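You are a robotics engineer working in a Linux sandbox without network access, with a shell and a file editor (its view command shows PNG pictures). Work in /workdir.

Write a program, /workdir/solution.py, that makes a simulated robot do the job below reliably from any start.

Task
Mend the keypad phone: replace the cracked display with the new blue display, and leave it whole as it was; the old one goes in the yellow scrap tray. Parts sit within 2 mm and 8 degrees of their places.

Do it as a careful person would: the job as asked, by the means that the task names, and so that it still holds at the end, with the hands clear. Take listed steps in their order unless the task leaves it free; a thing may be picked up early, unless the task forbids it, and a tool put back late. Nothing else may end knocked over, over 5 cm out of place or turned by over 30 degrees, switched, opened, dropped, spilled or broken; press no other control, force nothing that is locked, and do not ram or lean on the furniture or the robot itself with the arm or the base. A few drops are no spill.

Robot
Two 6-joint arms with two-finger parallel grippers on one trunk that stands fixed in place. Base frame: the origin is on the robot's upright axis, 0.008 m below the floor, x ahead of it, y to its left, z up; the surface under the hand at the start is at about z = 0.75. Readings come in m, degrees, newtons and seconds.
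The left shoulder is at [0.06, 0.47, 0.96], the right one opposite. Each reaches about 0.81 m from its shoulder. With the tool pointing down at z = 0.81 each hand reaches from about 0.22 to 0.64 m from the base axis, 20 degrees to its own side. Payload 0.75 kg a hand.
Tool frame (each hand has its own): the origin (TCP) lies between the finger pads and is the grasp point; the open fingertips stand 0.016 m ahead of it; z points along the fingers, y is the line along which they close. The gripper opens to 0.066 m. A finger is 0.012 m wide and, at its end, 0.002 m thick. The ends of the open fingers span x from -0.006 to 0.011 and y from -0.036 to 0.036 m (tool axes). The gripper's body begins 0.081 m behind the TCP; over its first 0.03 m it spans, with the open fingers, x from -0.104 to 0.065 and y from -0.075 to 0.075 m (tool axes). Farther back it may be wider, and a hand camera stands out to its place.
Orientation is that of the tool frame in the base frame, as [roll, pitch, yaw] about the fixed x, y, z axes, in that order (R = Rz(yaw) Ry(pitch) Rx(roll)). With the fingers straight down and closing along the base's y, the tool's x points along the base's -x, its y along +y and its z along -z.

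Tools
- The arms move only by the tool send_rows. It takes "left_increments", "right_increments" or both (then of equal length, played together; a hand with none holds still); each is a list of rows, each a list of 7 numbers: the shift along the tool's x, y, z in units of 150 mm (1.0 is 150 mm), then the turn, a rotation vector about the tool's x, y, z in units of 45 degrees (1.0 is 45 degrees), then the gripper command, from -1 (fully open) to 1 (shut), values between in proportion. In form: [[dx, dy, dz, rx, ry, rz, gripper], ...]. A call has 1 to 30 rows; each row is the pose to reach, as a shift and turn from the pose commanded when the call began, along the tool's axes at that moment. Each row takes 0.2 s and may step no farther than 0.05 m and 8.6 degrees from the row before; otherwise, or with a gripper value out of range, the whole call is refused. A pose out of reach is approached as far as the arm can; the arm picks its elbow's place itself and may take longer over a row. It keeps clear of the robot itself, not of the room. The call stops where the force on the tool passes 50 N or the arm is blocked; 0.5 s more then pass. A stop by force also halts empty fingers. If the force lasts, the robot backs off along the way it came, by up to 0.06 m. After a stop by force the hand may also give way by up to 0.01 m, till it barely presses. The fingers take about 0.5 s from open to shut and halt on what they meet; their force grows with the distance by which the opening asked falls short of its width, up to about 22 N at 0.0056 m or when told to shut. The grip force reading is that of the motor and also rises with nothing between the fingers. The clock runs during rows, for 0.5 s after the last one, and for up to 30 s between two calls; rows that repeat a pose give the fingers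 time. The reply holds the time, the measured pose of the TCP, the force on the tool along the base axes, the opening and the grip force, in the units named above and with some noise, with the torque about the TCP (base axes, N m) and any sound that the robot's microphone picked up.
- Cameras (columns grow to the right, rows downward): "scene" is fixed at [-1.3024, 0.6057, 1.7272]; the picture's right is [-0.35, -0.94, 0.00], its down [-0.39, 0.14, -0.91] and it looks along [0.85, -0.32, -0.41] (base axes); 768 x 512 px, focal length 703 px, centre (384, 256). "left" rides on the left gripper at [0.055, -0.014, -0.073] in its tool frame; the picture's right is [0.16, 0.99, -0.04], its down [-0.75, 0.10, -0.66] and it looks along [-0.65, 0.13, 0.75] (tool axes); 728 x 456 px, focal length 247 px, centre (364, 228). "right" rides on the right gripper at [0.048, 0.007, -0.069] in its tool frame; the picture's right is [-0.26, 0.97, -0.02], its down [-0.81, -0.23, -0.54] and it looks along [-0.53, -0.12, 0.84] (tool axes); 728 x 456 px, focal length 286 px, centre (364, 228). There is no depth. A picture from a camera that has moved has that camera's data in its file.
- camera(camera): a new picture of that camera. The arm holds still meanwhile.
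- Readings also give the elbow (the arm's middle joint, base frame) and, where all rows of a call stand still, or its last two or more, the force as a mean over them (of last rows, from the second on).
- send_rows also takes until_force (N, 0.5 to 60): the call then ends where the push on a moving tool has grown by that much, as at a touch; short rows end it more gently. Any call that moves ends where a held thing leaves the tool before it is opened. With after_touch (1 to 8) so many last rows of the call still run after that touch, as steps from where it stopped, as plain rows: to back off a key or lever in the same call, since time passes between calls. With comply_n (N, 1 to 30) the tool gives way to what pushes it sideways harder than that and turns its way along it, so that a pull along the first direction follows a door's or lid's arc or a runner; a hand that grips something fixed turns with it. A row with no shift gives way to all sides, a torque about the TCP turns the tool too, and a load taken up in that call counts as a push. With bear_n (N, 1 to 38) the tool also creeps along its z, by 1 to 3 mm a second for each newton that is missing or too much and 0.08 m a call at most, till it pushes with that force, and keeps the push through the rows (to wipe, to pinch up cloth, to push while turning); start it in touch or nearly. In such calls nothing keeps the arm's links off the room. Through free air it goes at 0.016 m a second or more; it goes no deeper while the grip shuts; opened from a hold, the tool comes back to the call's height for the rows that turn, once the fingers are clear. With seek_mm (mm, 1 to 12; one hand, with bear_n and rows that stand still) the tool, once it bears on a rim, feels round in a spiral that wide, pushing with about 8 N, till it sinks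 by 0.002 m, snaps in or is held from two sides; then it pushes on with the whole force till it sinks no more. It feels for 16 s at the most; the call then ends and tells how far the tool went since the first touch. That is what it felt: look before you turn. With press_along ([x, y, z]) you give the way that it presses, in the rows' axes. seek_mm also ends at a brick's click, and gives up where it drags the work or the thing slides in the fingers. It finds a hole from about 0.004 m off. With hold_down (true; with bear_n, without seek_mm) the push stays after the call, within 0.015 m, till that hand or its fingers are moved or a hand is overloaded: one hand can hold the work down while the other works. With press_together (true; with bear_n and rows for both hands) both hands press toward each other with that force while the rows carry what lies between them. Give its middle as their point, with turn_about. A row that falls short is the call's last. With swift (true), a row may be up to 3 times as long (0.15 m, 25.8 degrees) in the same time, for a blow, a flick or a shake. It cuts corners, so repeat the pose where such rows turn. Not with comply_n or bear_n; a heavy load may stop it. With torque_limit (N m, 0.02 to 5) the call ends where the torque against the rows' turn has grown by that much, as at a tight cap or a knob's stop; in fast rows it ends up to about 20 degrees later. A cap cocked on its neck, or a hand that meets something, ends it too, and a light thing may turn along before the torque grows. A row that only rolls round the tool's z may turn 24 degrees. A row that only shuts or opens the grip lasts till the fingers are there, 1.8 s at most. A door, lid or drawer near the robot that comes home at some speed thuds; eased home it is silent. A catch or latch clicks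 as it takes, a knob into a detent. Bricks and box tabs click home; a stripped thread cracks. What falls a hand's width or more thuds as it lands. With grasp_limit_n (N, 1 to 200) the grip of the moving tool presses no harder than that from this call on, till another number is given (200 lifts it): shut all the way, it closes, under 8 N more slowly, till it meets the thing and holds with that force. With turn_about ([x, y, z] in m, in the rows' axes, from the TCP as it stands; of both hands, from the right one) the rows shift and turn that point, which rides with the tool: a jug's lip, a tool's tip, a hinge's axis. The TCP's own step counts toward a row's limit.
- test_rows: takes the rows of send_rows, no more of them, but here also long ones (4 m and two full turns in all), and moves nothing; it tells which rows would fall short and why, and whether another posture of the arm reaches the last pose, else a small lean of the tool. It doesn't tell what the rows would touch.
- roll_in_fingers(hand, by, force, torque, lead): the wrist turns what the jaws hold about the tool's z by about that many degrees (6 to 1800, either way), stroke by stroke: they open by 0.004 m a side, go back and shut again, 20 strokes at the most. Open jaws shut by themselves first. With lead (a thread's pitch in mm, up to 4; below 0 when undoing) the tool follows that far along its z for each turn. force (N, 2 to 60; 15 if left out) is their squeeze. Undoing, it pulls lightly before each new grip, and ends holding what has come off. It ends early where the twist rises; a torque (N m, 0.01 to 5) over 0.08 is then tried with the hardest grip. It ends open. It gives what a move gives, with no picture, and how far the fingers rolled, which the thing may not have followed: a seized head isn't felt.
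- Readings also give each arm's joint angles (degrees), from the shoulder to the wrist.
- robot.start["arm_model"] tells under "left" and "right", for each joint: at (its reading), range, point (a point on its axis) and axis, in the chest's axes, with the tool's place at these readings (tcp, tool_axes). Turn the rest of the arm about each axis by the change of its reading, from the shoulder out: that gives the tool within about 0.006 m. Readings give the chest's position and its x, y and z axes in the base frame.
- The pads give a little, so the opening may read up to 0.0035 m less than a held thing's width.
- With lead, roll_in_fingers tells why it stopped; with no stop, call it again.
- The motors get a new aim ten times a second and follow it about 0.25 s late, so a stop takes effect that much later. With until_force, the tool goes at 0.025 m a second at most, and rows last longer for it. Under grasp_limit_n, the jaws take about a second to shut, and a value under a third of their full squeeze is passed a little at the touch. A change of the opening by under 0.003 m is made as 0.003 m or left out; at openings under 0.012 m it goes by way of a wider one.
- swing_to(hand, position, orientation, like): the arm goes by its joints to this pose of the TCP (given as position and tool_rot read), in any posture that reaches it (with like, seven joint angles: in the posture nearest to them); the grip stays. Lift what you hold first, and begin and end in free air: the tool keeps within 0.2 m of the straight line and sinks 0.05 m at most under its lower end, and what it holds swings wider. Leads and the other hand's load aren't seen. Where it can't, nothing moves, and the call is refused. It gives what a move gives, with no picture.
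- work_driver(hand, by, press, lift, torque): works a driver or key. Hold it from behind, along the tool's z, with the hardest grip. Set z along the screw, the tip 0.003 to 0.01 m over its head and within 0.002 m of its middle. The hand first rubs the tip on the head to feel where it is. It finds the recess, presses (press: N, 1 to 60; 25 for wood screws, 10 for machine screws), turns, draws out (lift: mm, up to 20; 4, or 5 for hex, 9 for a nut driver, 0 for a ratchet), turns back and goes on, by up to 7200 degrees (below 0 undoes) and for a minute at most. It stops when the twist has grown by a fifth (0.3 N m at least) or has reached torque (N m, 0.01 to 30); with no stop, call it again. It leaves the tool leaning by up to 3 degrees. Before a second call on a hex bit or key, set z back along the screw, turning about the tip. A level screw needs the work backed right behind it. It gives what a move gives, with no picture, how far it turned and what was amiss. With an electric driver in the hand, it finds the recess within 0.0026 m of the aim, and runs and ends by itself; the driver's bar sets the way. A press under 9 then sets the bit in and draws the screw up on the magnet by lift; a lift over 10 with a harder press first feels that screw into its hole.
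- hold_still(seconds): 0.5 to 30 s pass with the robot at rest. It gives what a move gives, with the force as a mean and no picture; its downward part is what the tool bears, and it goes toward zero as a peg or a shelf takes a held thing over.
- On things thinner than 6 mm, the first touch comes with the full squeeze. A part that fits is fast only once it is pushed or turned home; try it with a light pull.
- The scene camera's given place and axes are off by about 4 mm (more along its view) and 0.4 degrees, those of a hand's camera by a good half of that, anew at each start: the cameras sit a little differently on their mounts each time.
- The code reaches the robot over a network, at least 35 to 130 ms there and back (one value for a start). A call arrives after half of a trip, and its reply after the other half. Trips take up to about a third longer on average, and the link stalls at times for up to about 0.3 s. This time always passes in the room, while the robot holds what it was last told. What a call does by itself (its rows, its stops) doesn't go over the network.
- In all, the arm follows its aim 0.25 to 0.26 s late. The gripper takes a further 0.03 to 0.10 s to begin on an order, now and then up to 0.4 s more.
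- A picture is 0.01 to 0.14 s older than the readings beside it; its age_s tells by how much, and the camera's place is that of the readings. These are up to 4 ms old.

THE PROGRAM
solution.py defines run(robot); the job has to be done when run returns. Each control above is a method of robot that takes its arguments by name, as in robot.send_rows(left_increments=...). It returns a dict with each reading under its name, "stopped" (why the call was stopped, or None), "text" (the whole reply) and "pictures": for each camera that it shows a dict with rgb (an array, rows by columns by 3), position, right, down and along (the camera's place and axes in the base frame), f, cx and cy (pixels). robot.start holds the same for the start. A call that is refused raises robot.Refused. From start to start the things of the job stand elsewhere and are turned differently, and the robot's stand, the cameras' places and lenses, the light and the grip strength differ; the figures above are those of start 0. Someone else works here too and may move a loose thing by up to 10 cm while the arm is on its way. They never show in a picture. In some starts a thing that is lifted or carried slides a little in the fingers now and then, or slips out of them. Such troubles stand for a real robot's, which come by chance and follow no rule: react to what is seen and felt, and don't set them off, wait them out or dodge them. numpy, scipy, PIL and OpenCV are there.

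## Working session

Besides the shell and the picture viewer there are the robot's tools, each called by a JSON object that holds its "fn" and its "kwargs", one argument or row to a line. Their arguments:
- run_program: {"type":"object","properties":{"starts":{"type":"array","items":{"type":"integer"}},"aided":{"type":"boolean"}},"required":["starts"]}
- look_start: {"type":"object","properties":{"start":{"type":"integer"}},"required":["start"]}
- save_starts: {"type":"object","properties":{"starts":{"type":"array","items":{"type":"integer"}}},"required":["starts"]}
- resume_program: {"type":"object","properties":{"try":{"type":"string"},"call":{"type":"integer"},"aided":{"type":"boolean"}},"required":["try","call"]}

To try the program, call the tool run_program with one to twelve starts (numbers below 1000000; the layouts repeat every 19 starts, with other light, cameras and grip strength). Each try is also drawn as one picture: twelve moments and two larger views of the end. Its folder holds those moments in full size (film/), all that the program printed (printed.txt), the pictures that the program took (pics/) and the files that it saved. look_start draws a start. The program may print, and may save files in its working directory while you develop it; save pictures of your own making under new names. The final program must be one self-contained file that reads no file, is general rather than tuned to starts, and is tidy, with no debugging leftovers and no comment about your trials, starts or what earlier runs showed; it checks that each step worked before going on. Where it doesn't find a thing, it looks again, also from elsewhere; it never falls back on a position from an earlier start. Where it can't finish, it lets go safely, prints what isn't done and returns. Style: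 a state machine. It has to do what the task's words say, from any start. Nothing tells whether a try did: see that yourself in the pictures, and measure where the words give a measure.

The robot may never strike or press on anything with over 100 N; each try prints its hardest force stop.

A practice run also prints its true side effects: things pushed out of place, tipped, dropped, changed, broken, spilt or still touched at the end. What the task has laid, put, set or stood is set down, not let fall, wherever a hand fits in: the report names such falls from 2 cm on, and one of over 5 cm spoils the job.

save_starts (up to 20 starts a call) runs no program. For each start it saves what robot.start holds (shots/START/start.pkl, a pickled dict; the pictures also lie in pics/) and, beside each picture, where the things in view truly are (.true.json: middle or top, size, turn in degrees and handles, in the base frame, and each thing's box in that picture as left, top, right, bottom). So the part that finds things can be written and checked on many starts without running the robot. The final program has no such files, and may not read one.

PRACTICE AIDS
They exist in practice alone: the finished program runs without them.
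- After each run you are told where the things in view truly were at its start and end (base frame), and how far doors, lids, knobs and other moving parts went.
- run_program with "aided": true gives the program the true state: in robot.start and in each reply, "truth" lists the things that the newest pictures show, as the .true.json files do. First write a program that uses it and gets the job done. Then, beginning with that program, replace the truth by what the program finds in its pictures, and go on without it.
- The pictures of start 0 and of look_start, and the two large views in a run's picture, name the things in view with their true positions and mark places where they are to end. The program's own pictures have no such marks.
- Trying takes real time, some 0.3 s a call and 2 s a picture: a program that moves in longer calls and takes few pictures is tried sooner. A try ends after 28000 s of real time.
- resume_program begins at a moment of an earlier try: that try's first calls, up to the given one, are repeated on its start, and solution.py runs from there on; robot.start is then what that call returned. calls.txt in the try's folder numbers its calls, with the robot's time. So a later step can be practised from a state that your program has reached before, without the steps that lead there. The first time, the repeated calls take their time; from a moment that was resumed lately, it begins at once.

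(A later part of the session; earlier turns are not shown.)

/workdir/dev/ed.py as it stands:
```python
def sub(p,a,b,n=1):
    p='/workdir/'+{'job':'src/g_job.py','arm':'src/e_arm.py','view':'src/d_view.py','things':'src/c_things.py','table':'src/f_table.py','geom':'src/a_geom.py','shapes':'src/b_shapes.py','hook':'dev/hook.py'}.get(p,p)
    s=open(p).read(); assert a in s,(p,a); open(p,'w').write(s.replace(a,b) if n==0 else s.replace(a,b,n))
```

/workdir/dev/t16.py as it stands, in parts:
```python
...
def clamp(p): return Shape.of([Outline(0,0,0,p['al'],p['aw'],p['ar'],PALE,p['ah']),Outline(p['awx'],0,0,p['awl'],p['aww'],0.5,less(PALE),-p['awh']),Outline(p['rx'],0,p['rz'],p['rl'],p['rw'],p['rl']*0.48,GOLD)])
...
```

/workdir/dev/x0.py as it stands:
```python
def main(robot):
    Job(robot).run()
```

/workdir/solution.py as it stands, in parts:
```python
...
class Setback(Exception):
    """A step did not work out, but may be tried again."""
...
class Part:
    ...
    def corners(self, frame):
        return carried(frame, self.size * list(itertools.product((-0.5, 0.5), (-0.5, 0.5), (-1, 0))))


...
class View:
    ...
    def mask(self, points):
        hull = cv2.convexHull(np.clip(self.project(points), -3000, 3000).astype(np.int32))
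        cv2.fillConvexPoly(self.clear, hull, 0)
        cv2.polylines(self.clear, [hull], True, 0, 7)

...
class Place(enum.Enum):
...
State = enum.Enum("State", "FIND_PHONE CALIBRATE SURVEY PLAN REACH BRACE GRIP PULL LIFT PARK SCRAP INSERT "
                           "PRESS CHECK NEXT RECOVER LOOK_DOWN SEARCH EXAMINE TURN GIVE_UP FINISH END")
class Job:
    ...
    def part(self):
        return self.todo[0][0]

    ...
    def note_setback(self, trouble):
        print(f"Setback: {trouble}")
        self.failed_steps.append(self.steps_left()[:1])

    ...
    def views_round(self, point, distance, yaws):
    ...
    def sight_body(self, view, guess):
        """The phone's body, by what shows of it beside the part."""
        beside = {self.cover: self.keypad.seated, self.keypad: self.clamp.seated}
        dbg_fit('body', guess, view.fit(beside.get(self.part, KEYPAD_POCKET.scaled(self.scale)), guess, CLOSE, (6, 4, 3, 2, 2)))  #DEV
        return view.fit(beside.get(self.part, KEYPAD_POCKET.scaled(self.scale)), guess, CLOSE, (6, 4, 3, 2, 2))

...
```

```bash
cd /workdir && cat src/c_things.py && sed -n 1,200p src/d_view.py
```

```text
PLATE = Shape.of([Outline(0, 0, -11.3, 169.7, 105.2, 6.4, BLACK, 8.5)])
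HOLDER = PLATE[np.abs(PLATE.points[:, 1]) > 36 * MM] + Shape.of(
    [disc(x, y, -9.7, 3.8, PALE) for x in (-75.7, 75.7) for y in (-43.4, 43.4)])
CLOSED_CASE = Shape.of([Outline(0, 0, 10, 126, 51.6, 8.8, RED, 11),
                        Outline(25.7, 0, 9.3, 38.2, 35.6, 2.9, less(RED), -0.8),
                        Outline(-32.4, 0, 9.3, 44.7, 38.6, 2.1, less(RED), -0.8)])
KEYPAD_POCKET = Shape.of([Outline(-33.7, 0, 0, 50, 43.4, 0.5, GREEN, -2)] + [
    disc(x, y, -1.6, 2.5, RED) for x in (-15.6, -25.6, -34.2, -42.8, -51.4) for y in (-13.1, 0, 13.1)])
GLASS = np.stack(np.mgrid[-9:16, -12:13, :1], -1)[:, :, 0] * MM
ROUND_DISPLAY = Outline(0, 0, 0, 62, 50, 8, GOLD).points
ROUND_RECEIVER = Shape.of([disc(0, 0, -3, 11, BLACK)])[::4]
HOLDER_SIZE = np.array([170, 105, 10]) * MM
TABLE_LEVEL = -21.5 * MM
LEANINGS = [spin(x * DEG, y * DEG) for x, y in ((18, 0), (-18, 0), (0, 18), (0, -18))]
TURN_LEAN = 32      # degrees that the hand leans either way to tip the receiver over

# Expected errors of a guessed pose: across, in height, in tilt and in yaw.
ROUGH = (15 * MM, 20 * MM, 3 * DEG, 10 * DEG)
LYING = (6 * MM, 6 * MM, 0.7 * DEG, 8 * DEG)
LOOSE = (4 * MM, 4 * MM, 6 * DEG, 5 * DEG)
CLOSE = (2 * MM, 2 * MM, 0.5 * DEG, 1 * DEG)
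LEVEL = (3 * MM, 0.3 * MM, 0.3 * DEG, 8 * DEG)

# A way to take a part: the width between the fingers, how far off the usual place, and how they are turned.
Pinch = collections.namedtuple("Pinch", "width x y yaw cost")


class Part:
    """A loose part of the phone.

    key gives the hue, middle and breadth of a patch on it; seat is the part's place along and above the body's top;
    the fingertips go depth below its top, and it begins to engage rim above its seat. A part with a window has a
    rail of the given width on either side of it.
    """

    upright, to_turn = True, False
    spread, least_match, leans = LOOSE, 0.55, range(-24, 25, 4)

    def __init__(self, name, scale, shape, key, size, seat, depth, rim, clicks=False, grasp_at=0, rail=0):
        self.name, self.clicks = name, clicks
        self.shape = self.mark = shape.scaled(scale)
        unit = scale * MM
        self.key, self.size = (key[0], key[1] * unit, key[2] * MM), size * unit
        self.depth, self.rim, self.grasp_at = depth * unit[2], rim * unit[2], grasp_at * unit[0]
        self.seat = shift(seat[0] * unit[0], 0, seat[1] * unit[2])
        self.seated = self.shape.moved(self.seat)
        self.frame = self.rests_on = None
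        (length, width, _), rail = self.size, rail * unit[1]
        self.pinches = [Pinch(width, side * length / 5, 0, 0, 6 * abs(side)) for side in (0, 1, -1)]
        if rail:
            self.pinches += [Pinch(rail, length / 18, side * (width - rail) / 2, 0, 4) for side in (1, -1)]
        elif length > width:
            self.pinches += [Pinch(length, 0, side * width / 4, np.pi / 2, 1 + 5 * abs(side)) for side in (0, 1, -1)]
        self.shape.tag = name  #DEV

    def grasp(self, lean, pinch=None, backward=False):
        """The hand in the part's frame, leaning about the line of the pinch."""
        pinch = pinch or self.pinches[0]
        between = shift(pinch.x, pinch.y, 4.9 * MM * abs(np.sin(lean)) - self.depth) @ spin(z=pinch.yaw)
        return between @ shift(self.grasp_at) @ spin(z=backward * np.pi) @ spin(y=-lean) @ DOWN

    def corners(self, frame):
        return carried(frame, self.size * list(itertools.product((-0.5, 0.5), (-0.5, 0.5), (-1, 0))))


class Receiver(Part):
    """The little black box that rides loose on the clamp's tab. Its top bears a bright mesh."""

    spread, least_match, leans = LEVEL, 0.4, range(-TURN_LEAN, TURN_LEAN + 1, 4)

    def __init__(self, scale):
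        super().__init__("receiver", scale, Shape.of([Outline(0, 0, 0, 6.3, 16.1, 1.2, BLACK, 6)]),
                         key=(BLACK, (0, 0, 0), 9), size=(6.6, 16.3, 6.6), seat=(52.3, 7), depth=3, rim=3, grasp_at=3)
        self.mark, self.gold = (Shape.of([Outline(0, 0, 0, 4, 13, 1.9, hue)]).scaled(scale) for hue in (MESH, GOLD))
        self.ring = Shape.of([Outline(0, 0, 0, 10.6, 20.3, 2, BLACK, 6.6)]).scaled(scale)
        self.core = np.array([(x, y, z) for x, z in ((-2, 0), (2, 0), (0, -4)) for y in range(-6, 7, 3)]) * scale * MM
        self.pinches[1:] = [Pinch(self.size[0], 0, 0, side * np.pi / 2, 4) for side in (1, -1)]
        self.tried = []

    def tipped(self, angle):
        return shift(z=-self.size[2] / 2) @ spin(y=angle) @ shift(z=self.size[2] / 2)

    def likeness(self, frames, views):
        return np.mean([view.blots(self.ring, self.core, frames) for view in views], axis=0)

    def certainty(self, frame, views):
        """Up to 1: how sure it is that the box lies here. Less where the fingers have already missed it."""
        matched = np.mean([view.fit(self.shape, frame, LEVEL, (3, 2)).matched for view in views])
        misses = sum(norm(origin_of(frame - tried)[:2]) < 6 * MM for tried in self.tried)
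        return (2 * self.likeness(frame, views) + matched) / 3 - 0.08 * misses

    def candidates(self, points, views):
        """Poses at these points, well apart, in the order of how much they look like the box."""
        frames = pose(origin=points)
        scores = sum(view.blots(ROUND_RECEIVER, np.zeros((1, 3)), frames) for view in views)
        turns = pose(rotation(np.arange(0, 180, 10)[:, None] * [0, 0, DEG]))
        frames = (frames[np.argsort(-scores)[:2000], None] @ turns).reshape(-1, 4, 4)
        frames = frames[np.argsort(-self.likeness(frames, views))]
        while len(frames):
            print('    blot %.2f' % self.likeness(frames[0], views), fmt(gap(np.eye(4), frames[0])))  #DEV
            yield frames[0]
            frames = frames[norm(origin_of(frames) - origin_of(frames[0]), axis=1) > 20 * MM]

    def locate(self, guess, views):
        """The box's pose; its height comes from where the lines of sight cross."""
        frames = [view.fit(self.shape, guess, LYING, (5, 4, 3, 2, 2)).frame for view in views]
        top = crossing(*origin_of(np.array([[view.eye for view in views], frames])))
        return shift(*top) @ spin(z=yaw_of(sum(frames)))

    def find_mesh(self, frame, views, on_table):
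        """See which face bears the mesh; a hidden one is taken to face away. Unless it is the top, x points to it."""
        sides = frame @ [self.tipped(angle * DEG) for angle in (90, -90)]
        mesh = np.max([view.likeness(self.gold, sides, 2) for view in views], axis=0) + 0.04 * sides[:, 0, 2]
        self.upright = min(view.likeness(self.mark, frame, 2) for view in views) > 0.7
        self.frame = frame @ spin(z=np.pi * (frame[0, 0] < 0 if self.upright else mesh.argmax()))
        self.to_turn = on_table and not self.upright
        self.depth, self.grasp_at = self.size[2] * np.array([0.85, -0.35] if self.to_turn else [0.5, 0.5])
        print('    mesh', np.round([view.likeness(self.mark, frame, 2) for view in views], 2), mesh, fmt(gap(np.eye(4), self.frame))); truths('receiver')  #DEV


def make_parts(scale):
    cover = Part("front cover", scale,
                 Shape.of([Outline(0, 0, 0, 126, 51.65, 9.2, RED, 10),
                           Outline(25.4, 0, 0.5, 38.4, 35.05, 2.4, less(RED), -1.6),
                           Outline(-32.7, 0, 0.5, 46.1, 40.15, 2.3, less(RED), -1.6)]),
                 key=(RED, (-2, 0, 0), 20), size=(126, 52, 10), seat=(-0.5, 10),
                 depth=5.5, rim=3, clicks=True, grasp_at=10, rail=8.3)
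    keypad = Part("keypad", scale,
                  Shape.of([Outline(15.5, 13.1, 0, 7.9, 10.1, 2.6, GREEN), Outline(15.5, -13.1, 0, 7.9, 10.1, 2.6, RED),
                            Outline(-11.5, 0, 0, 5.3, 3.7, 1.5, DARK), Outline(-20, 0, 0, 5.3, 3.7, 1.8, DARK)]),
                  key=(RED, (15.5, -13.1, 0), 8), size=(54, 42, 11), seat=(-31, 9.45), depth=8.3, rim=2)
    tab = Shape.of([Outline(28.2, 0, -2.1, 12, 24, 0.5, PALE)])
    clamp = Part("display clamp", scale,
                 Shape.of([Outline(0, 0, 0, 50.2, 44.2, 1.7, PALE),
                           Outline(2.6, 0, 0, 38.5, 35.3, 0.5, less(PALE), -0.4)]) + tab[tab.points[:, 0] > 27 * MM],
                 key=(PALE, (23.5, 19.5, 0), 5), size=(66, 44, 6), seat=(22.9, 5.8),
                 depth=4, rim=4.4, clicks=True, rail=4.4)
    strip = Outline(-20.6, 0, 0, 4.8, 30.1, 0.3, GOLD)
    display = dict(size=(46, 38, 6), seat=(22.8, 4.4), depth=3, rim=2)
    old = Part("cracked display", scale,
               Shape.of([strip, Outline(2.4, 0, 0, 38.1, 35.1, 0.3, less(PALE)),
                         Outline(0, 0, 0, 46.2, 38, 0.5, WHITE)]),
               key=(GOLD, (-20.6, 0, 0), 5), **display)
    new = Part("new display", scale, Shape.of([strip, Outline(2.4, 0, 0, 38.1, 35.1, 0.3, NAVY)]),
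               key=(BLUE, (2.4, 0, 0), 35), **display)
    cover.rests_on, clamp.rests_on = keypad, new
    return cover, keypad, clamp, old, new, Receiver(scale)


# ---------------------------------------------------------------- pictures

LOG_FLOOR = 12      # added to grey levels before their logarithm is taken


class Sighting:
    """Where a shape was fitted, the share of it in view, and the share of that which matched."""

    def __init__(self, frame, in_view, matched):
        self.frame, self.in_view, self.matched = frame, in_view, matched

    def __bool__(self):
        return bool(self.in_view > 0.4 and self.matched > 0.55)


class View:
    """One picture of a hand camera."""

    def __init__(self, arm, picture):
        self.arm, self.opening = arm, arm.opening
        self.joints = arm.solve(camera_frame(picture) @ inv(arm.mount), arm.joints)
        self.rgb = cv2.GaussianBlur(np.asarray(picture["rgb"], np.float32), (0, 0), 0.6)
        self.log = np.log(self.rgb + LOG_FLOOR)
        self.focal = picture["f"]
        self.centre = np.array([picture["cx"], picture["cy"]]) - 0.5
        self.refresh()

    def refresh(self):
        """Take over the arm's present calibration, and mask the fingers."""
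        self.hand = self.arm.hand_at(self.joints)
        self.eye = self.hand @ self.arm.eye_in_hand()
        self.clear = np.zeros(self.rgb.shape[:2], np.float32)
        self.clear[4:-4, 4:-4] = 1
        for side in (1, -1):
            self.mask(carried(self.hand, finger_corners(self.opening, side, 75 * MM)))

    def mask(self, points):
        hull = cv2.convexHull(np.clip(self.project(points), -3000, 3000).astype(np.int32))
        cv2.fillConvexPoly(self.clear, hull, 0)
        cv2.polylines(self.clear, [hull], True, 0, 7)

    def project(self, points, eye=None):
        local = carried(inv(self.eye if eye is None else eye), points)
        return self.centre + self.focal * local[..., :2] / np.maximum(local[..., 2:], MM)

    def cast(self, pixels, height):
        """Where the rays through these pixels meet a level plane."""
        rays = np.c_[(pixels - self.centre) / self.focal, np.ones(len(pixels))] @ self.eye[:3, :3].T
        return origin_of(self.eye) + rays * (height - self.eye[2, 3]) / np.minimum(rays[:, 2:], -1e-3)

    @staticmethod
    def sample(image, pixels):
        flat = pixels.reshape(-1, 2).astype(np.float32)
        sheet = np.resize(flat, (len(flat) // 1024 + 1, 1024, 2))
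        values = cv2.remap(image, sheet, None, cv2.INTER_LINEAR, borderMode=cv2.BORDER_REPLICATE)
        return values.reshape((-1,) + image.shape[2:])[:len(flat)].reshape(pixels.shape[:-1] + image.shape[2:])

    def colours(self, points):
        """Which of the points are in view, and the logarithms of their red, green and blue."""
        pixels = self.project(points)
        return self.sample(self.clear, pixels) > 0.99, np.moveaxis(self.sample(self.log, pixels), -1, 0)

    def glass(self, frame):
        """How streaky and how blue a display's glass looks."""
        seen, (red, _, blue) = self.colours(carried(frame, GLASS))
        if not seen.any():
            return 0.0, 0.0
        streaks = cv2.morphologyEx(cv2.blur(red, (2, 2)), cv2.MORPH_TOPHAT, np.ones((7, 7), np.uint8))
        return np.percentile(streaks[seen], 90), np.median((blue - red)[seen])

    def trace(self, shape, frame):
        """The shape's edge points, their pixels, and the outward direction at each."""
        eye = inv(frame) @ self.eye
        points = shape.seen_from(origin_of(eye))
        pixels = self.project(points, eye)
        along = self.project(points + shape.along * MM, eye) - pixels
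        outward = along[..., ::-1] * [-1, 1] / (norm(along, axis=-1, keepdims=True) + 1e-9)
        return points, pixels, outward

    def likeness(self, shape, frames, slack):
        """For each frame, the mean contrast across the shape's edges, slack pixels to each side."""
        _, pixels, outward = self.trace(shape, frames)
        step = self.sample(self.log, pixels - slack * outward) - self.sample(self.log, pixels + slack * outward)
        contrast = np.clip(np.sum(step * shape.hues, -1), -0.3, 1)
        return np.where(self.sample(self.clear, pixels) > 0.5, contrast, 0.15).mean(-1)

    def blackness(self):
        """Two measures of black against green or red for each pixel. Gold counts as black."""
        log = cv2.blur(self.log, (3, 3))
        red, green, blue = np.moveaxis(log, -1, 0)
        black = -log.max(-1) - 1.5 * np.ptp(log, axis=-1)
        warm = np.minimum(red - green, 0.5 - (red - green)).clip(-0.3, 0.1)
        gold = cv2.dilate(np.uint8((green - blue > 0.15) & (warm > 0.07)), np.ones((2, 2)))
        return np.dstack([np.where(gold, np.percentile(black, 90), black) / 0.3, warm / 0.12])

    def blots(self, ring, core, frames):
        """For each frame, up to 1: how much blacker all the core's points are than the ring round them."""
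        pixels = self.trace(ring, frames)[1]
        least = self.sample(self.blackness, self.project(carried(frames, core))).min(-2, keepdims=True)
        contrast = np.clip(least - self.sample(self.blackness, pixels), -0.5, 1).mean(-1)
        return np.where(self.sample(self.clear, pixels) > 0.5, contrast, 0.2).mean(-1)

    def edges(self, shape, frame, slack):
        """The true edges within slack pixels of the shape's, and how many of these are in view."""
        points, pixels, outward = self.trace(shape, frame)
        way = np.arange(-2 * slack - 6, 2 * slack + 7) / 2
        line = pixels[:, None] + way[:, None] * outward[:, None]
        beside = outward[:, None, ::-1] * [-1, 1]
        colour = sum(self.sample(self.rgb, line + k * beside) for k in (-1, 0, 1)) / 3
        level = np.sum(np.log(colour + LOG_FLOOR) * shape.hues[:, None], -1)
        step = (level[:, 3:-9] - level[:, 9:-3]) * (1 - 0.5 * (way[6:-6] / slack) ** 2)
        best = step.argmax(1) + 6
        near = colour[np.arange(len(best))[:, None], best[:, None] + np.arange(-5, 6)]
        change = np.sum((near[:, 2:] - near[:, :-2]) * (near[:, 8:9] - near[:, 2:3]), -1)
        change = np.maximum(change - 0.4 * change[:, 2:-2].max(1, keepdims=True), 0) + 1e-9
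        offset = way[best] + change @ np.arange(-2, 2.5, 0.5) / change.sum(1)
        visible = self.sample(self.clear, pixels) > 0.99
        sharp = visible & (step.max(1) > 0.22)
        return Edges(self, points[sharp], (pixels + offset[:, None] * outward)[sharp], outward[sharp]), visible.sum()

    def fit(self, shape, guess, spread, slacks=(8, 5, 3, 2, 2)):
        """Fit a shape near a guess; spread holds the expected errors: across, in height, in tilt, in yaw."""
        spread = np.array(spread)[[0, 0, 1, 2, 2, 3]]
        step = np.zeros(6)
        for slack in slacks:
            edges, visible = self.edges(shape, nudged(guess, step), slack)
            step = robust_fit(lambda s: edges.misses(inv(nudged(guess, s)) @ self.eye),
                              step, spread, slack ** 1.3 / 3, 3)
        frame = nudged(guess, step)
        hits = np.sum(np.abs(edges.misses(inv(frame) @ self.eye)) < 1)
        return Sighting(frame, visible / len(shape.points), hits / max(visible, 1))

    def search(self, shape, key, heights, near, radius, spread):
        """Look for a level shape. key gives the hue, middle and breadth of a patch on it."""
        hue, anchor, breadth = key
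        span = int(1.8 * breadth * self.focal / max(self.eye[2, 3] - max(heights), 0.06)) + 4
        response = cv2.morphologyEx(cv2.blur(self.log @ np.float32(hue), (3, 3)), cv2.MORPH_TOPHAT,
                                    np.ones((span, span), np.uint8)) * self.clear
        pixels = np.argwhere(response > 0.15)[np.argsort(-response[response > 0.15]), ::-1]
        turns = rotation(np.arange(0, 360, 5)[:, None] * [0, 0, DEG])
        order = np.argsort(np.arange(len(shape.points)) * 0.618034 % 1)
        leads = []
        for height in heights:
            spots = self.cast(pixels, height)
            spots = spots[norm(spots[:, :2] - near[:2], axis=1) < radius]
            if not len(spots):
                continue
            cells = np.round(spots[:, :2] / (3 * MM)) @ [1, 1000]
            spots = spots[np.sort(np.unique(cells, return_index=True)[1])[:1500]]
            frames = pose(turns, spots[:, None] - turns @ anchor).reshape(-1, 4, 4)
            for count, kept in ((10, 3000), (40, 200), (len(order), 1)):
                distance = norm(origin_of(frames) - origin_of(self.eye), axis=1)
                slack = np.maximum(2 * MM * self.focal / distance, 1.8)[:, None, None]
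                score = self.likeness(shape[order[:count]], frames, slack)
                frames = frames[np.argsort(-score)[:kept]]
            leads.append((score.max(), frames[0]))
        leads.sort(key=lambda lead: -lead[0])
        found = [self.fit(shape, frame, spread, (5, 4, 3, 2, 2)) for _, frame in leads[:3]]
        return max(found, key=lambda s: (bool(s), s.matched * s.in_view ** 0.3), default=None)


class Edges:
    """Points of a shape, with the edges that were found for them in a view."""

    def __init__(self, view, points, pixels, outward):
        self.view, self.points, self.pixels, self.outward = view, points, pixels, outward

    def misses(self, eye, scale=1.0):
        return np.sum((self.view.project(self.points * scale, eye) - self.pixels) * self.outward, -1)


def camera_frame(picture):
    return pose(square_axes([picture["right"], picture["down"], picture["along"]]), picture["position"])


def finger_corners(opening, side, length):
    """A finger's far, inner edge from above down to the tip, and its near, outer edge back up."""
    far, near, outer = np.array([(-4.9, -0.13, 0), (4.9, -0.13, 0), (4.9, 2.0, 0)]) * MM
    corners = np.array([far + np.multiply((-0.35, 0.095, -1), length), far, near,
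                        outer, outer + np.multiply((0.205, 0.43, -1), length)])
    return (corners + [0, opening / 2, 0]) * [1, side, 1]


def finger_shape(opening):
    points, along = [], []
    for side in (1, -1):
        corners = finger_corners(opening, side, 20 * MM)
        for first in (0, 1, 3):
            edge = corners[first + 1] - corners[first]
            points += [corners[first] + share * edge for share in np.linspace(0.15, 0.85, 10)]
            along += [-side * edge / norm(edge)] * 10
    return Shape(np.array(points), np.array(along), np.tile(DARK, (60, 1)), np.zeros(60))
```

```bash
cd /workdir && cat dev/build.sh
```

```text
#!/bin/bash
# build.sh            -> final solution.py (lines marked #DEV dropped); build.sh x0 -> dev build with dev/hook.py + dev/x0.py
cd /workdir
if [ -z "$1" ]; then cat src/[a-z]_*.py | grep -v '#DEV' > solution.py; else cat src/[a-z]_*.py dev/hook.py dev/$1.py > solution.py; fi
python -m py_compile solution.py && wc -l solution.py
```

```bash
cd /workdir && grep -n "has left its seat" src/g_job.py; cat dev/ed.py; cat dev/t82.py
```

```text
def sub(p,a,b,n=1):
    p='/workdir/'+{'job':'src/g_job.py','arm':'src/e_arm.py','view':'src/d_view.py','things':'src/c_things.py','table':'src/f_table.py','geom':'src/a_geom.py','shapes':'src/b_shapes.py','hook':'dev/hook.py'}.get(p,p)
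    s=open(p).read(); assert a in s,(p,a); open(p,'w').write(s.replace(a,b) if n==0 else s.replace(a,b,n))
# clamp's match at each CHECK of the keypad
exec(open('/workdir/dev/env.py').read())
R=[]
for f in sorted(glob.glob('/workdir/runs/0[4-6][0-9]_start*/log.pkl')):
    L=Log(f.split('/')[-2]); S=L.d.get('snaps',{})
    for F in L.fits:
        if F['tag']=='keypad' and F.get('use')=='check':
            j=S[max(c for c in S if c<F['call'])]['job']; v,_=L.fitview(F); s=v.fit(make_parts(j['scale'])[2].seated,j['phone'],CLOSE,(6,4,3,2,2)); R.append((round(float(s.matched),2),round(float(s.in_view),2),f.split('/')[-2]))
R.sort(); print(len(R),R[:8],min(r[1] for r in R))
```

```bash
cd /workdir/dev && cat > _e.py <<'EOF'
from ed import sub
sub('job','''            raise Setback(f"the {part.name} sits askew")
''','''            raise Setback(f"the {part.name} sits askew")
        if part is self.keypad and self.setbacks < 3 and self.sight_body(view, self.phone).matched < 0.45:
            self.note_setback(f"the {self.clamp.name} has left its seat")
            inner = self.new, self.clamp, self.receiver
            self.todo[:0] = [(part, Place.TABLE)] + [(other, Place.PHONE) for other in inner]
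            return State.PLAN
''')
sub('job','''        views = list(self.views_round(point, 0.6 * reach, (-50, 0, 50)))
''','''        views = list(self.views_round(point, 0.6 * reach, (-50, 0, 50)))
        for view, parked in itertools.product(views, (self.cover, self.keypad) if self.setbacks % 2 else ()):
            view.mask(parked.corners(parked.frame))
''')
EOF
python _e.py && cd .. && dev/build.sh && awk 'length>120' solution.py; grep -n "DEV\|dbg\|truth" solution.py; python -m pyflakes solution.py 2>&1 | head
```

```text
1655 solution.py
python3.13: No module named pyflakes
```

```bash
cd /workdir && cat src/e_arm.py
```

```text
# ---------------------------------------------------------------- an arm

JOINTS = [0, 1, 3, 4, 5, 6]
FULL_OPENING = 0.066
TIP = shift(3.0 * MM, 0, 15.1 * MM)          # the hand's frame: between the very ends of the fingers
DOWN = spin(y=np.pi)
GRIPPER_CORNERS = np.array([(-107, 0, -110), (62, 0, -110), (35, 75, -110), (35, -75, -110)]) * MM
TRUNK_FRONT, TRUNK_TOP = 0.175, 0.84
# Calibration: joint offsets, sag under gravity, and the camera's error on its mount.
CALIBRATION_SPREAD = np.array([2 * DEG] * 6 + [1 * DEG] * 3 + [3 * MM] * 3 + [0.3 * DEG] * 3)
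# A joint comes to rest about DROOP off its aim, and short of it by PLAY in the direction it was going.
DROOP = np.radians([0, 0.7, -0.2, 0, 0.1, 0])
PLAY = np.radians([0.13, 0.8, 0.25, 0.22, 0.2, 0.2])
STIFFNESS = np.array([150, 300, 250, 100, 200, 10])     # N m per radian
# Turns per metre of rise for the joints that an upright move would leave idle within their play.
IDLE_TURNS = np.radians([16, 0, -40, 0, 0, 24])
RUN_UP = 14 * MM
STEP = 2 * MM


def box_edges(low, high):
    """Points along the edges of a box."""
    grid = np.array(list(itertools.product(*map(np.linspace, low, high, np.int32((high - low) / 0.02) + 2))))
    return grid[np.sum((grid == low) | (grid == high), axis=1) >= 2]


class Arm:
    """Kinematics, calibration and basic moves. Poses are those of the fingertips, as they truly are."""

    def __init__(self, robot, name, sounds):
        self.robot, self.name, self.sounds = robot, name, sounds
        start = robot.start
        model = start["arm_model"][name]
        chest = pose(square_axes(start["chest axes"]), start["chest position"])
        axes = np.array(model["axis"])[JOINTS] @ chest[:3, :3].T
        self.axes = axes / norm(axes, axis=1, keepdims=True)
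        self.pivots = carried(chest, np.array(model["point"])[JOINTS])
        self.limits = np.radians(model["range"])[JOINTS]
        self.zero = np.radians(model["at"])[JOINTS]
        self.rest = chest @ pose(square_axes(model["tool_axes"]), model["tcp"]) @ TIP
        self.wrist = carried(inv(self.rest), self.pivots[4:5])
        self.length = norm(self.pivots[2] - self.pivots[1]) + norm(self.pivots[4] - self.pivots[2])
        self.calibration, self.base = np.zeros(15), np.eye(4)
        self.joints = self.zero
        self.read(start)
        self.aim, self.grip, self.droop = self.joints, -1.0, DROOP
        self.other = self.goal = self.foot = self.rise = self.give = None
        self.mount = inv(self.forward(self.joints)) @ camera_frame(start["pictures"][name])

    # Kinematics

    def forward(self, joints):
        turns = rotation((joints - self.zero)[..., None] * self.axes)
        links = pose(turns, self.pivots - np.einsum("...ij,...j->...i", turns, self.pivots))
        hand = self.rest
        for joint in range(5, -1, -1):
            hand = links[..., joint, :, :] @ hand
        return hand

    def jacobian(self, joints):
        hands = self.forward(joints + 1e-5 * np.eye(7, 6))
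        turns = Rotation.from_matrix(hands[:6, :3, :3] @ hands[6, :3, :3].T).as_rotvec()
        return np.hstack([origin_of(hands[:6]) - origin_of(hands[6]), turns]).T * 1e5

    def solve(self, hand, joints):
        for _ in range(30):
            error = gap(self.forward(joints), hand)
            if np.abs(error).max() < 1e-6:
                break
            slope = self.jacobian(joints)
            step = np.linalg.solve(slope.T @ slope + 1e-4 * np.eye(6), slope.T @ error)
            joints = joints + step * min(1, 0.25 / (np.abs(step[:5]).max() + 1e-9))
        return np.append(joints[:5], wrapped(joints[5]))

    def sag(self, joints, calibration):
        levers = np.sin(np.cumsum(joints[..., [1, 2, 4]], -1))
        moments = levers @ [[0.7, 0, 0], [0.5, 1, 0], [0.1, 0.2, 1]]
        return calibration[:6] + (moments * calibration[6:9]) @ np.eye(6)[[1, 2, 4]]

    def hand_at(self, joints):
        return self.base @ self.forward(joints + self.sag(joints, self.calibration))

    def joints_for(self, hand, near=None):
        near = self.joints if near is None else near
        true = self.solve(inv(self.base) @ hand, near)
        return true - self.sag(true - self.sag(true, self.calibration), self.calibration)

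    def eye_in_hand(self, calibration=None):
        calibration = self.calibration if calibration is None else calibration
        return nudged(self.mount, calibration[..., 9:])

    @property
    def hand(self):
        return self.hand_at(self.joints)

    @property
    def shoulder(self):
        return carried(self.base, self.pivots)[1]

    def spare_reach(self, hand):
        return self.length - norm(carried(hand, self.wrist)[..., 0, :] - self.shoulder, axis=-1)

    def strain(self, hands):
        """How awkward each of these poses is for fine work; infinite where it can't be done."""
        outward = (origin_of(hands) - self.shoulder)[..., :2]
        twist = np.abs(wrapped(np.arctan2(-hands[..., 1, 0], -hands[..., 0, 0])
                               - np.arctan2(outward[..., 1], outward[..., 0])))
        spare = self.spare_reach(hands)
        clear = carried(hands, GRIPPER_CORNERS)[..., 0].min(-1) > TRUNK_FRONT + 15 * MM
        return np.where(clear & (spare > 20 * MM) & (twist < 163 * DEG),
                        (40 * MM / np.maximum(spare, MM)) ** 2 + (1 + hands[..., 0, 0]), np.inf)

    def boxes(self):
        """The low and high corners of boxes round the hand's fingers, camera, rail, motor, bracket and wrist."""
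        half, eye = self.opening / MM / 2, origin_of(self.mount) / MM
        return np.array([[(-23, -half - 26, -92), (18, half + 26, -50)], [eye - 12, eye + (12, 12, 5)],
                         [(-22, -75, -111), (18, 75, -91)], [(-42, -16, -150), (10, 16, -111)],
                         [(-113, -21, -146), (-50, 21, -105)], [(-28, -28, -235), (26, 28, -150)]]) * MM

    def elbow_room(self, hands, floor):
        """For each pose, how far the hand stays from the other hand, from the trunk and above a floor."""
        points = carried(hands, np.vstack([box_edges(*box) for box in self.boxes()]))
        theirs = carried(inv(self.other.hand), points)
        gaps = [np.maximum(low - theirs, theirs - high).max(-1) for low, high in self.other.boxes()]
        trunk = np.maximum(points[..., 0] - TRUNK_FRONT, points[..., 2] - TRUNK_TOP)
        if hands.ndim == 2: print('    room', np.min(gaps) / MM // 1, trunk.min() / MM // 1, (points[..., 2].min() - floor) / MM // 1)  #DEV
        return np.min(gaps + [trunk - 5 * MM, points[..., 2] - floor], axis=(0, -1))

    def way_beside(self, point, floor):
        """Poses that bring the fingertips in from the side and down on a point under the other hand, or None."""
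        angles = list(itertools.product(range(-90, 91, 10), range(-60, -34, 5), range(-30, 31, 15)))
        ends = pose(Rotation.from_euler("ZYZ", angles, degrees=True).as_matrix(), point) @ DOWN
        ends = ends[self.spare_reach(ends) > 20 * MM]
        stops = np.array([(0, 130, 30), (0, 85, 25), (0, 40, 22), (0, 0, 20), (0, 0, 0)]) * MM
        stops = pose(origin=stops * [1, np.sign(self.shoulder[1]), 1])
        rooms = np.min([self.elbow_room(stop @ ends, floor) for stop in stops], axis=0)
        options = []
        for end, room in zip(ends[rooms > 0], rooms[rooms > 0]):
            joints = self.joints_for(end)
            free = np.min(np.diff(self.limits)[:, 0] / 2 - np.abs(joints - self.limits.mean(1)))
            roll, bend = joints[3:5] / DEG
            margins = np.array([room / (3 * MM), free / DEG - 1, bend / 3 - 3, 15 - abs(roll) / 10])
            if margins.min() > 0:
                options.append((np.sum(margins ** -2), end))
        for _, end in sorted(options, key=lambda option: option[0])[:40]:
            aims = np.array([self.joints_for(stop @ end) - self.droop for stop in (*stops, shift(z=-8 * MM))])
            if self.allowed(self.rows(self.forward(self.aim), self.forward(aims))):
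                print('    brace', np.round(Rotation.from_matrix((end @ DOWN)[:3, :3]).as_euler('ZYZ', degrees=True) * [1, -1, 1] + [180, 0, 180] + 180) % 360 - 180, 'cost %.2f' % _, 'rank', sum(o[0] < _ for o in options), np.round(self.joints_for(end) / DEG)); self.elbow_room(end, floor)  #DEV
                return stops @ end
        return None

    # Talking to the robot

    def read(self, reply):
        name = self.name
        axes = Rotation.from_euler("xyz", reply[name + "_tool_rot"], degrees=True).as_matrix()
        self.joints = self.solve(pose(axes, reply[name + "_position"]) @ TIP,
                                 np.radians(reply[name + "_joint angles"])[JOINTS])
        self.force = np.array(reply[name + "_contact_force"])
        self.opening = reply[name + "_grip_width"]

    def listen(self, reply):
        self.sounds += re.findall("snap|pop", str(reply.get("heard")))

    def look(self):
        reply = self.robot.camera(camera=self.name)
        self.listen(reply)
        return View(self, reply["pictures"][self.name])

    def rows(self, start, hands):
        steps = TIP @ inv(start) @ hands @ inv(TIP)
        turns = Rotation.from_matrix(steps[:, :3, :3]).as_rotvec() / (45 * DEG)
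        return {self.name + "_increments": np.c_[origin_of(steps) / 0.15, turns, [self.grip] * len(steps)].tolist()}

    def allowed(self, rows):
        return "every row is in reach" in self.robot.test_rows(**rows)["text"]

    def send(self, hands, aim):
        """Run through these poses, one a row; the last belongs to the joint angles aim."""
        last = self.forward(self.aim)
        for chunk in np.array_split(np.array(hands), (len(hands) + 21) // 22):
            if not self.allowed(self.rows(last, chunk)):
                self.aim = self.solve(last, self.joints)
                raise NoWay(f"the {self.name} arm can't reach there")
            reply = self.robot.send_rows(**self.rows(last, chunk))
            self.read(reply)
            self.listen(reply)
            if reply["stopped"]:                # a stop also leaves the other arm aimed at where it stands
                self.other.read(reply)
                self.other.aim = self.other.joints
            if reply["stopped"] or "out of reach" in reply["text"]:
                self.aim = self.joints
                raise Setback(f"the {self.name} arm was stopped: {reply['stopped'] or 'out of reach'}")
            last = chunk[-1]
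        self.aim = aim

    # Moves

    def steer(self, *aims):
        """Run through these joint aims, one a row; a long step is cut into several."""
        rows = []
        for last, aim in zip((self.aim,) + aims, aims):
            step = gap(self.forward(last), self.forward(aim))
            rows.extend(np.linspace(last, aim, int(max(norm(step[:3]) / 0.04, norm(step[3:]) / (7 * DEG))) + 2)[1:])
        self.send(self.forward(np.array(rows)), aims[-1])

    def glide(self, aim, pace):
        """Go straight to new joint aims, pace metres a row, turning the wrist the way its limits allow."""
        ends = origin_of(self.forward(np.array([self.aim, aim])))
        axes = self.forward(np.linspace(self.aim, aim, 21))[:, :3, :3]
        turn = 20 * Rotation.from_matrix(axes[1:] @ np.swapaxes(axes[:-1], 1, 2)).magnitude().max()
        count = int(max(norm(ends[1] - ends[0]) / pace, turn / (7 * DEG))) + 2
        hands = pose(self.forward(np.linspace(self.aim, aim, count))[:, :3, :3], np.linspace(*ends, count))
        self.send(list(hands[1:]) + [hands[-1]], aim)

    def go(self, hand, pace=0.03):
        """Go to a pose, to within a few mm."""
        if self.spare_reach(hand) < 5 * MM:
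            raise NoWay(f"the {self.name} arm can't reach there")
        goal = self.joints_for(hand)
        aim = goal - self.droop + np.clip(goal - self.joints, -PLAY, PLAY)
        self.glide(np.clip(aim, self.limits[:, 0] + DEG, self.limits[:, 1] - DEG), pace)

    def set_fingers(self, opening):
        self.grip = float(np.clip(1 - 2 * opening / FULL_OPENING, -1, 1))
        self.steer(*[self.aim] * 4)

    def open_wide(self):
        if self.grip > -1:
            self.set_fingers(FULL_OPENING)

    # Fine moves, along the upright line through a goal

    def aim_at(self, goal):
        self.goal, self.foot = goal, self.joints_for(goal)
        slope = self.jacobian(self.foot)
        self.give = slope[2] / STIFFNESS
        self.rise = IDLE_TURNS.copy()
        self.rise[[1, 3, 4]] = np.linalg.solve(slope[:3, [1, 3, 4]], [0, 0, 1] - slope[:3] @ IDLE_TURNS)
        if tilt_of(goal @ DOWN) > 35 * DEG or norm(slope[3:] @ self.rise) > 0.2 * DEG / MM:
            self.rise = np.linalg.solve(slope, np.eye(6)[2])

    @property
    def height(self):
        return self.hand[2, 3] - self.goal[2, 3]

    @property
    def off_line(self):
        return norm(gap(self.hand, self.goal)[:2])

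    def on_line(self, height, way):
        """The aim that brings the hand to this height, going up (way 1) or down (way -1)."""
        return self.foot + height * self.rise - self.droop + way * PLAY * np.sign(self.rise)

    def settle(self, height, tolerance, engaged=-np.inf, tries=6):
        """Come down to this height, the same way each time, and learn the droop until the line is met.

        A hand that has got below the height engaged stays there.
        """
        for attempt in range(tries):
            if self.off_line > 5 * MM or abs(self.height - height) > RUN_UP:
                self.glide(self.on_line(height + RUN_UP, 1), 0.02)
            self.steer(*[self.on_line(height + share * RUN_UP, 1) for share in (0.3, 0.7, 1)],
                       *[self.on_line(height + share * RUN_UP, -1) for share in np.linspace(1, 0, 8)])
            error = self.joints - self.foot - height * self.rise
            self.droop = self.droop + np.clip(error, -DEG, DEG) * (0.7 if self.off_line > 1.5 * MM else 0.3)
            dbg('settle', self, height)  #DEV
            met = self.off_line < tolerance * (1 + attempt / tries) and abs(self.height - height) < 2 * MM
            if met or self.height < engaged:
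                break

    def creep(self, height, force, engaged=np.inf):
        """Go to this height in short steps, leaning straight on what is in the way with up to this force.

        A hand that strays from the line above the height engaged goes no farther.
        """
        way, effort = np.sign(height - self.height), 0.0
        while way * (height - self.height) > 0.6 * MM and effort < force + 5:
            start = self.height
            step = min(way * (height - start) / 2, STEP)
            self.steer(self.on_line(start + way * step, way) + way * effort * self.give)
            dbg('creep %.1f' % effort, self, start + way * step)  #DEV
            if self.height > engaged and self.off_line > 1.5 * MM:
                break
            if way * (self.height - start) > 0.25 * MM:
                effort *= 0.8
            elif -way * self.force[2] < force:
                effort += 0.6 + min(effort / 2, 2.5)
            else:
                break

    def ease(self):
        """Take the push gently off the hand where it stands."""
        self.steer(*np.linspace(self.aim, self.joints - self.droop - 0.5 * PLAY * np.sign(self.rise), 6)[1:])

    def vantage(self, point, distance, yaw, lean=0.0, roll=0.0):
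        """A pose that shows the point between the fingertips; it gives way as reach and trunk demand."""
        eye = origin_of(self.eye_in_hand())
        ahead = eye + ([6 * MM, 0, 0] - eye) * (1 - distance / eye[2])
        hand = spin(z=yaw) @ spin(x=roll) @ spin(y=-lean) @ DOWN @ shift(*-ahead)
        axis = np.cross(point - self.shoulder, [0, 0, 1])
        for tilt in np.arange(0, 45, 2) * DEG:
            leaning = pose(rotation(axis / norm(axis) * tilt), point) @ hand
            if self.spare_reach(leaning) > 25 * MM:
                break
        return shift(max(TRUNK_FRONT + 15 * MM - carried(leaning, GRIPPER_CORNERS)[:, 0].min(), 0)) @ leaning

    # Calibration

    def finger_edges(self, views):
        """The open fingers' outline, which stands out in the mean of several views."""
        mean = copy.copy(views[0])
        mean.rgb = np.mean([view.rgb for view in views], axis=0)
        mean.log, mean.clear = np.log(mean.rgb + LOG_FLOOR), np.ones_like(mean.clear)
        shape = finger_shape(mean.opening)
        offsets = np.array(list(itertools.product(range(-6, 7), range(-6, 7), range(-14, 15, 2)))) * MM
        frames = mean.eye @ pose(origin=offsets) @ inv(mean.eye) @ mean.hand
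        guess = frames[mean.likeness(shape, frames, 2.0).argmax()]
        sighting = mean.fit(shape, guess, (3 * MM, 3 * MM, 0.4 * DEG, 0.4 * DEG), (3, 2, 2))
        if not sighting:
            raise Setback(f"the {self.name} camera doesn't show its fingers clearly")
        return mean.edges(shape, sighting.frame, 2)[0]

    def calibrate(self, views, frames, shape):
        """Adjust joints and camera until all views agree on one level shape. Gives its pose and growth."""
        edges = [view.edges(shape, frame, 2)[0] for view, frame in zip(views, frames)]
        fingers = self.finger_edges(views)
        joints = np.array([view.joints for view in views])
        start = levelled(inv(self.base) @ frames[-1])

        def unpack(values):
            calibration, step, growth, wobble = np.split(values, [15, 19, 21])
            frame = nudged(start, np.r_[step[:3], 0, 0, step[3]])
            return calibration, frame, 1 + growth[[0, 0, 1]], wobble.reshape(-1, 6)

        def misses(values):
            calibration, frame, growth, wobble = unpack(values)
            eye = self.eye_in_hand(calibration)
            eyes = inv(frame) @ self.forward(joints + self.sag(joints, calibration) + wobble) @ eye
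            return np.concatenate([e.misses(at, growth) for e, at in zip(edges, eyes)] + [fingers.misses(eye)])

        spread = np.r_[CALIBRATION_SPREAD, [0.1] * 6, [0.06 * DEG] * joints.size]
        values = np.r_[self.calibration, np.zeros(len(spread) - 15)]
        for width in (200, 1):
            values = robust_fit(misses, values, spread, width, 3)
        if np.median(np.abs(misses(values))) > 0.6:
            raise Setback(f"the views of the {self.name} camera don't agree")
        self.calibration, frame, growth, _ = unpack(values)
        self.residual = np.median(np.abs(misses(values)))  #DEV
        self.base = np.eye(4)
        for view in views:
            view.refresh()
        return frame, growth
```

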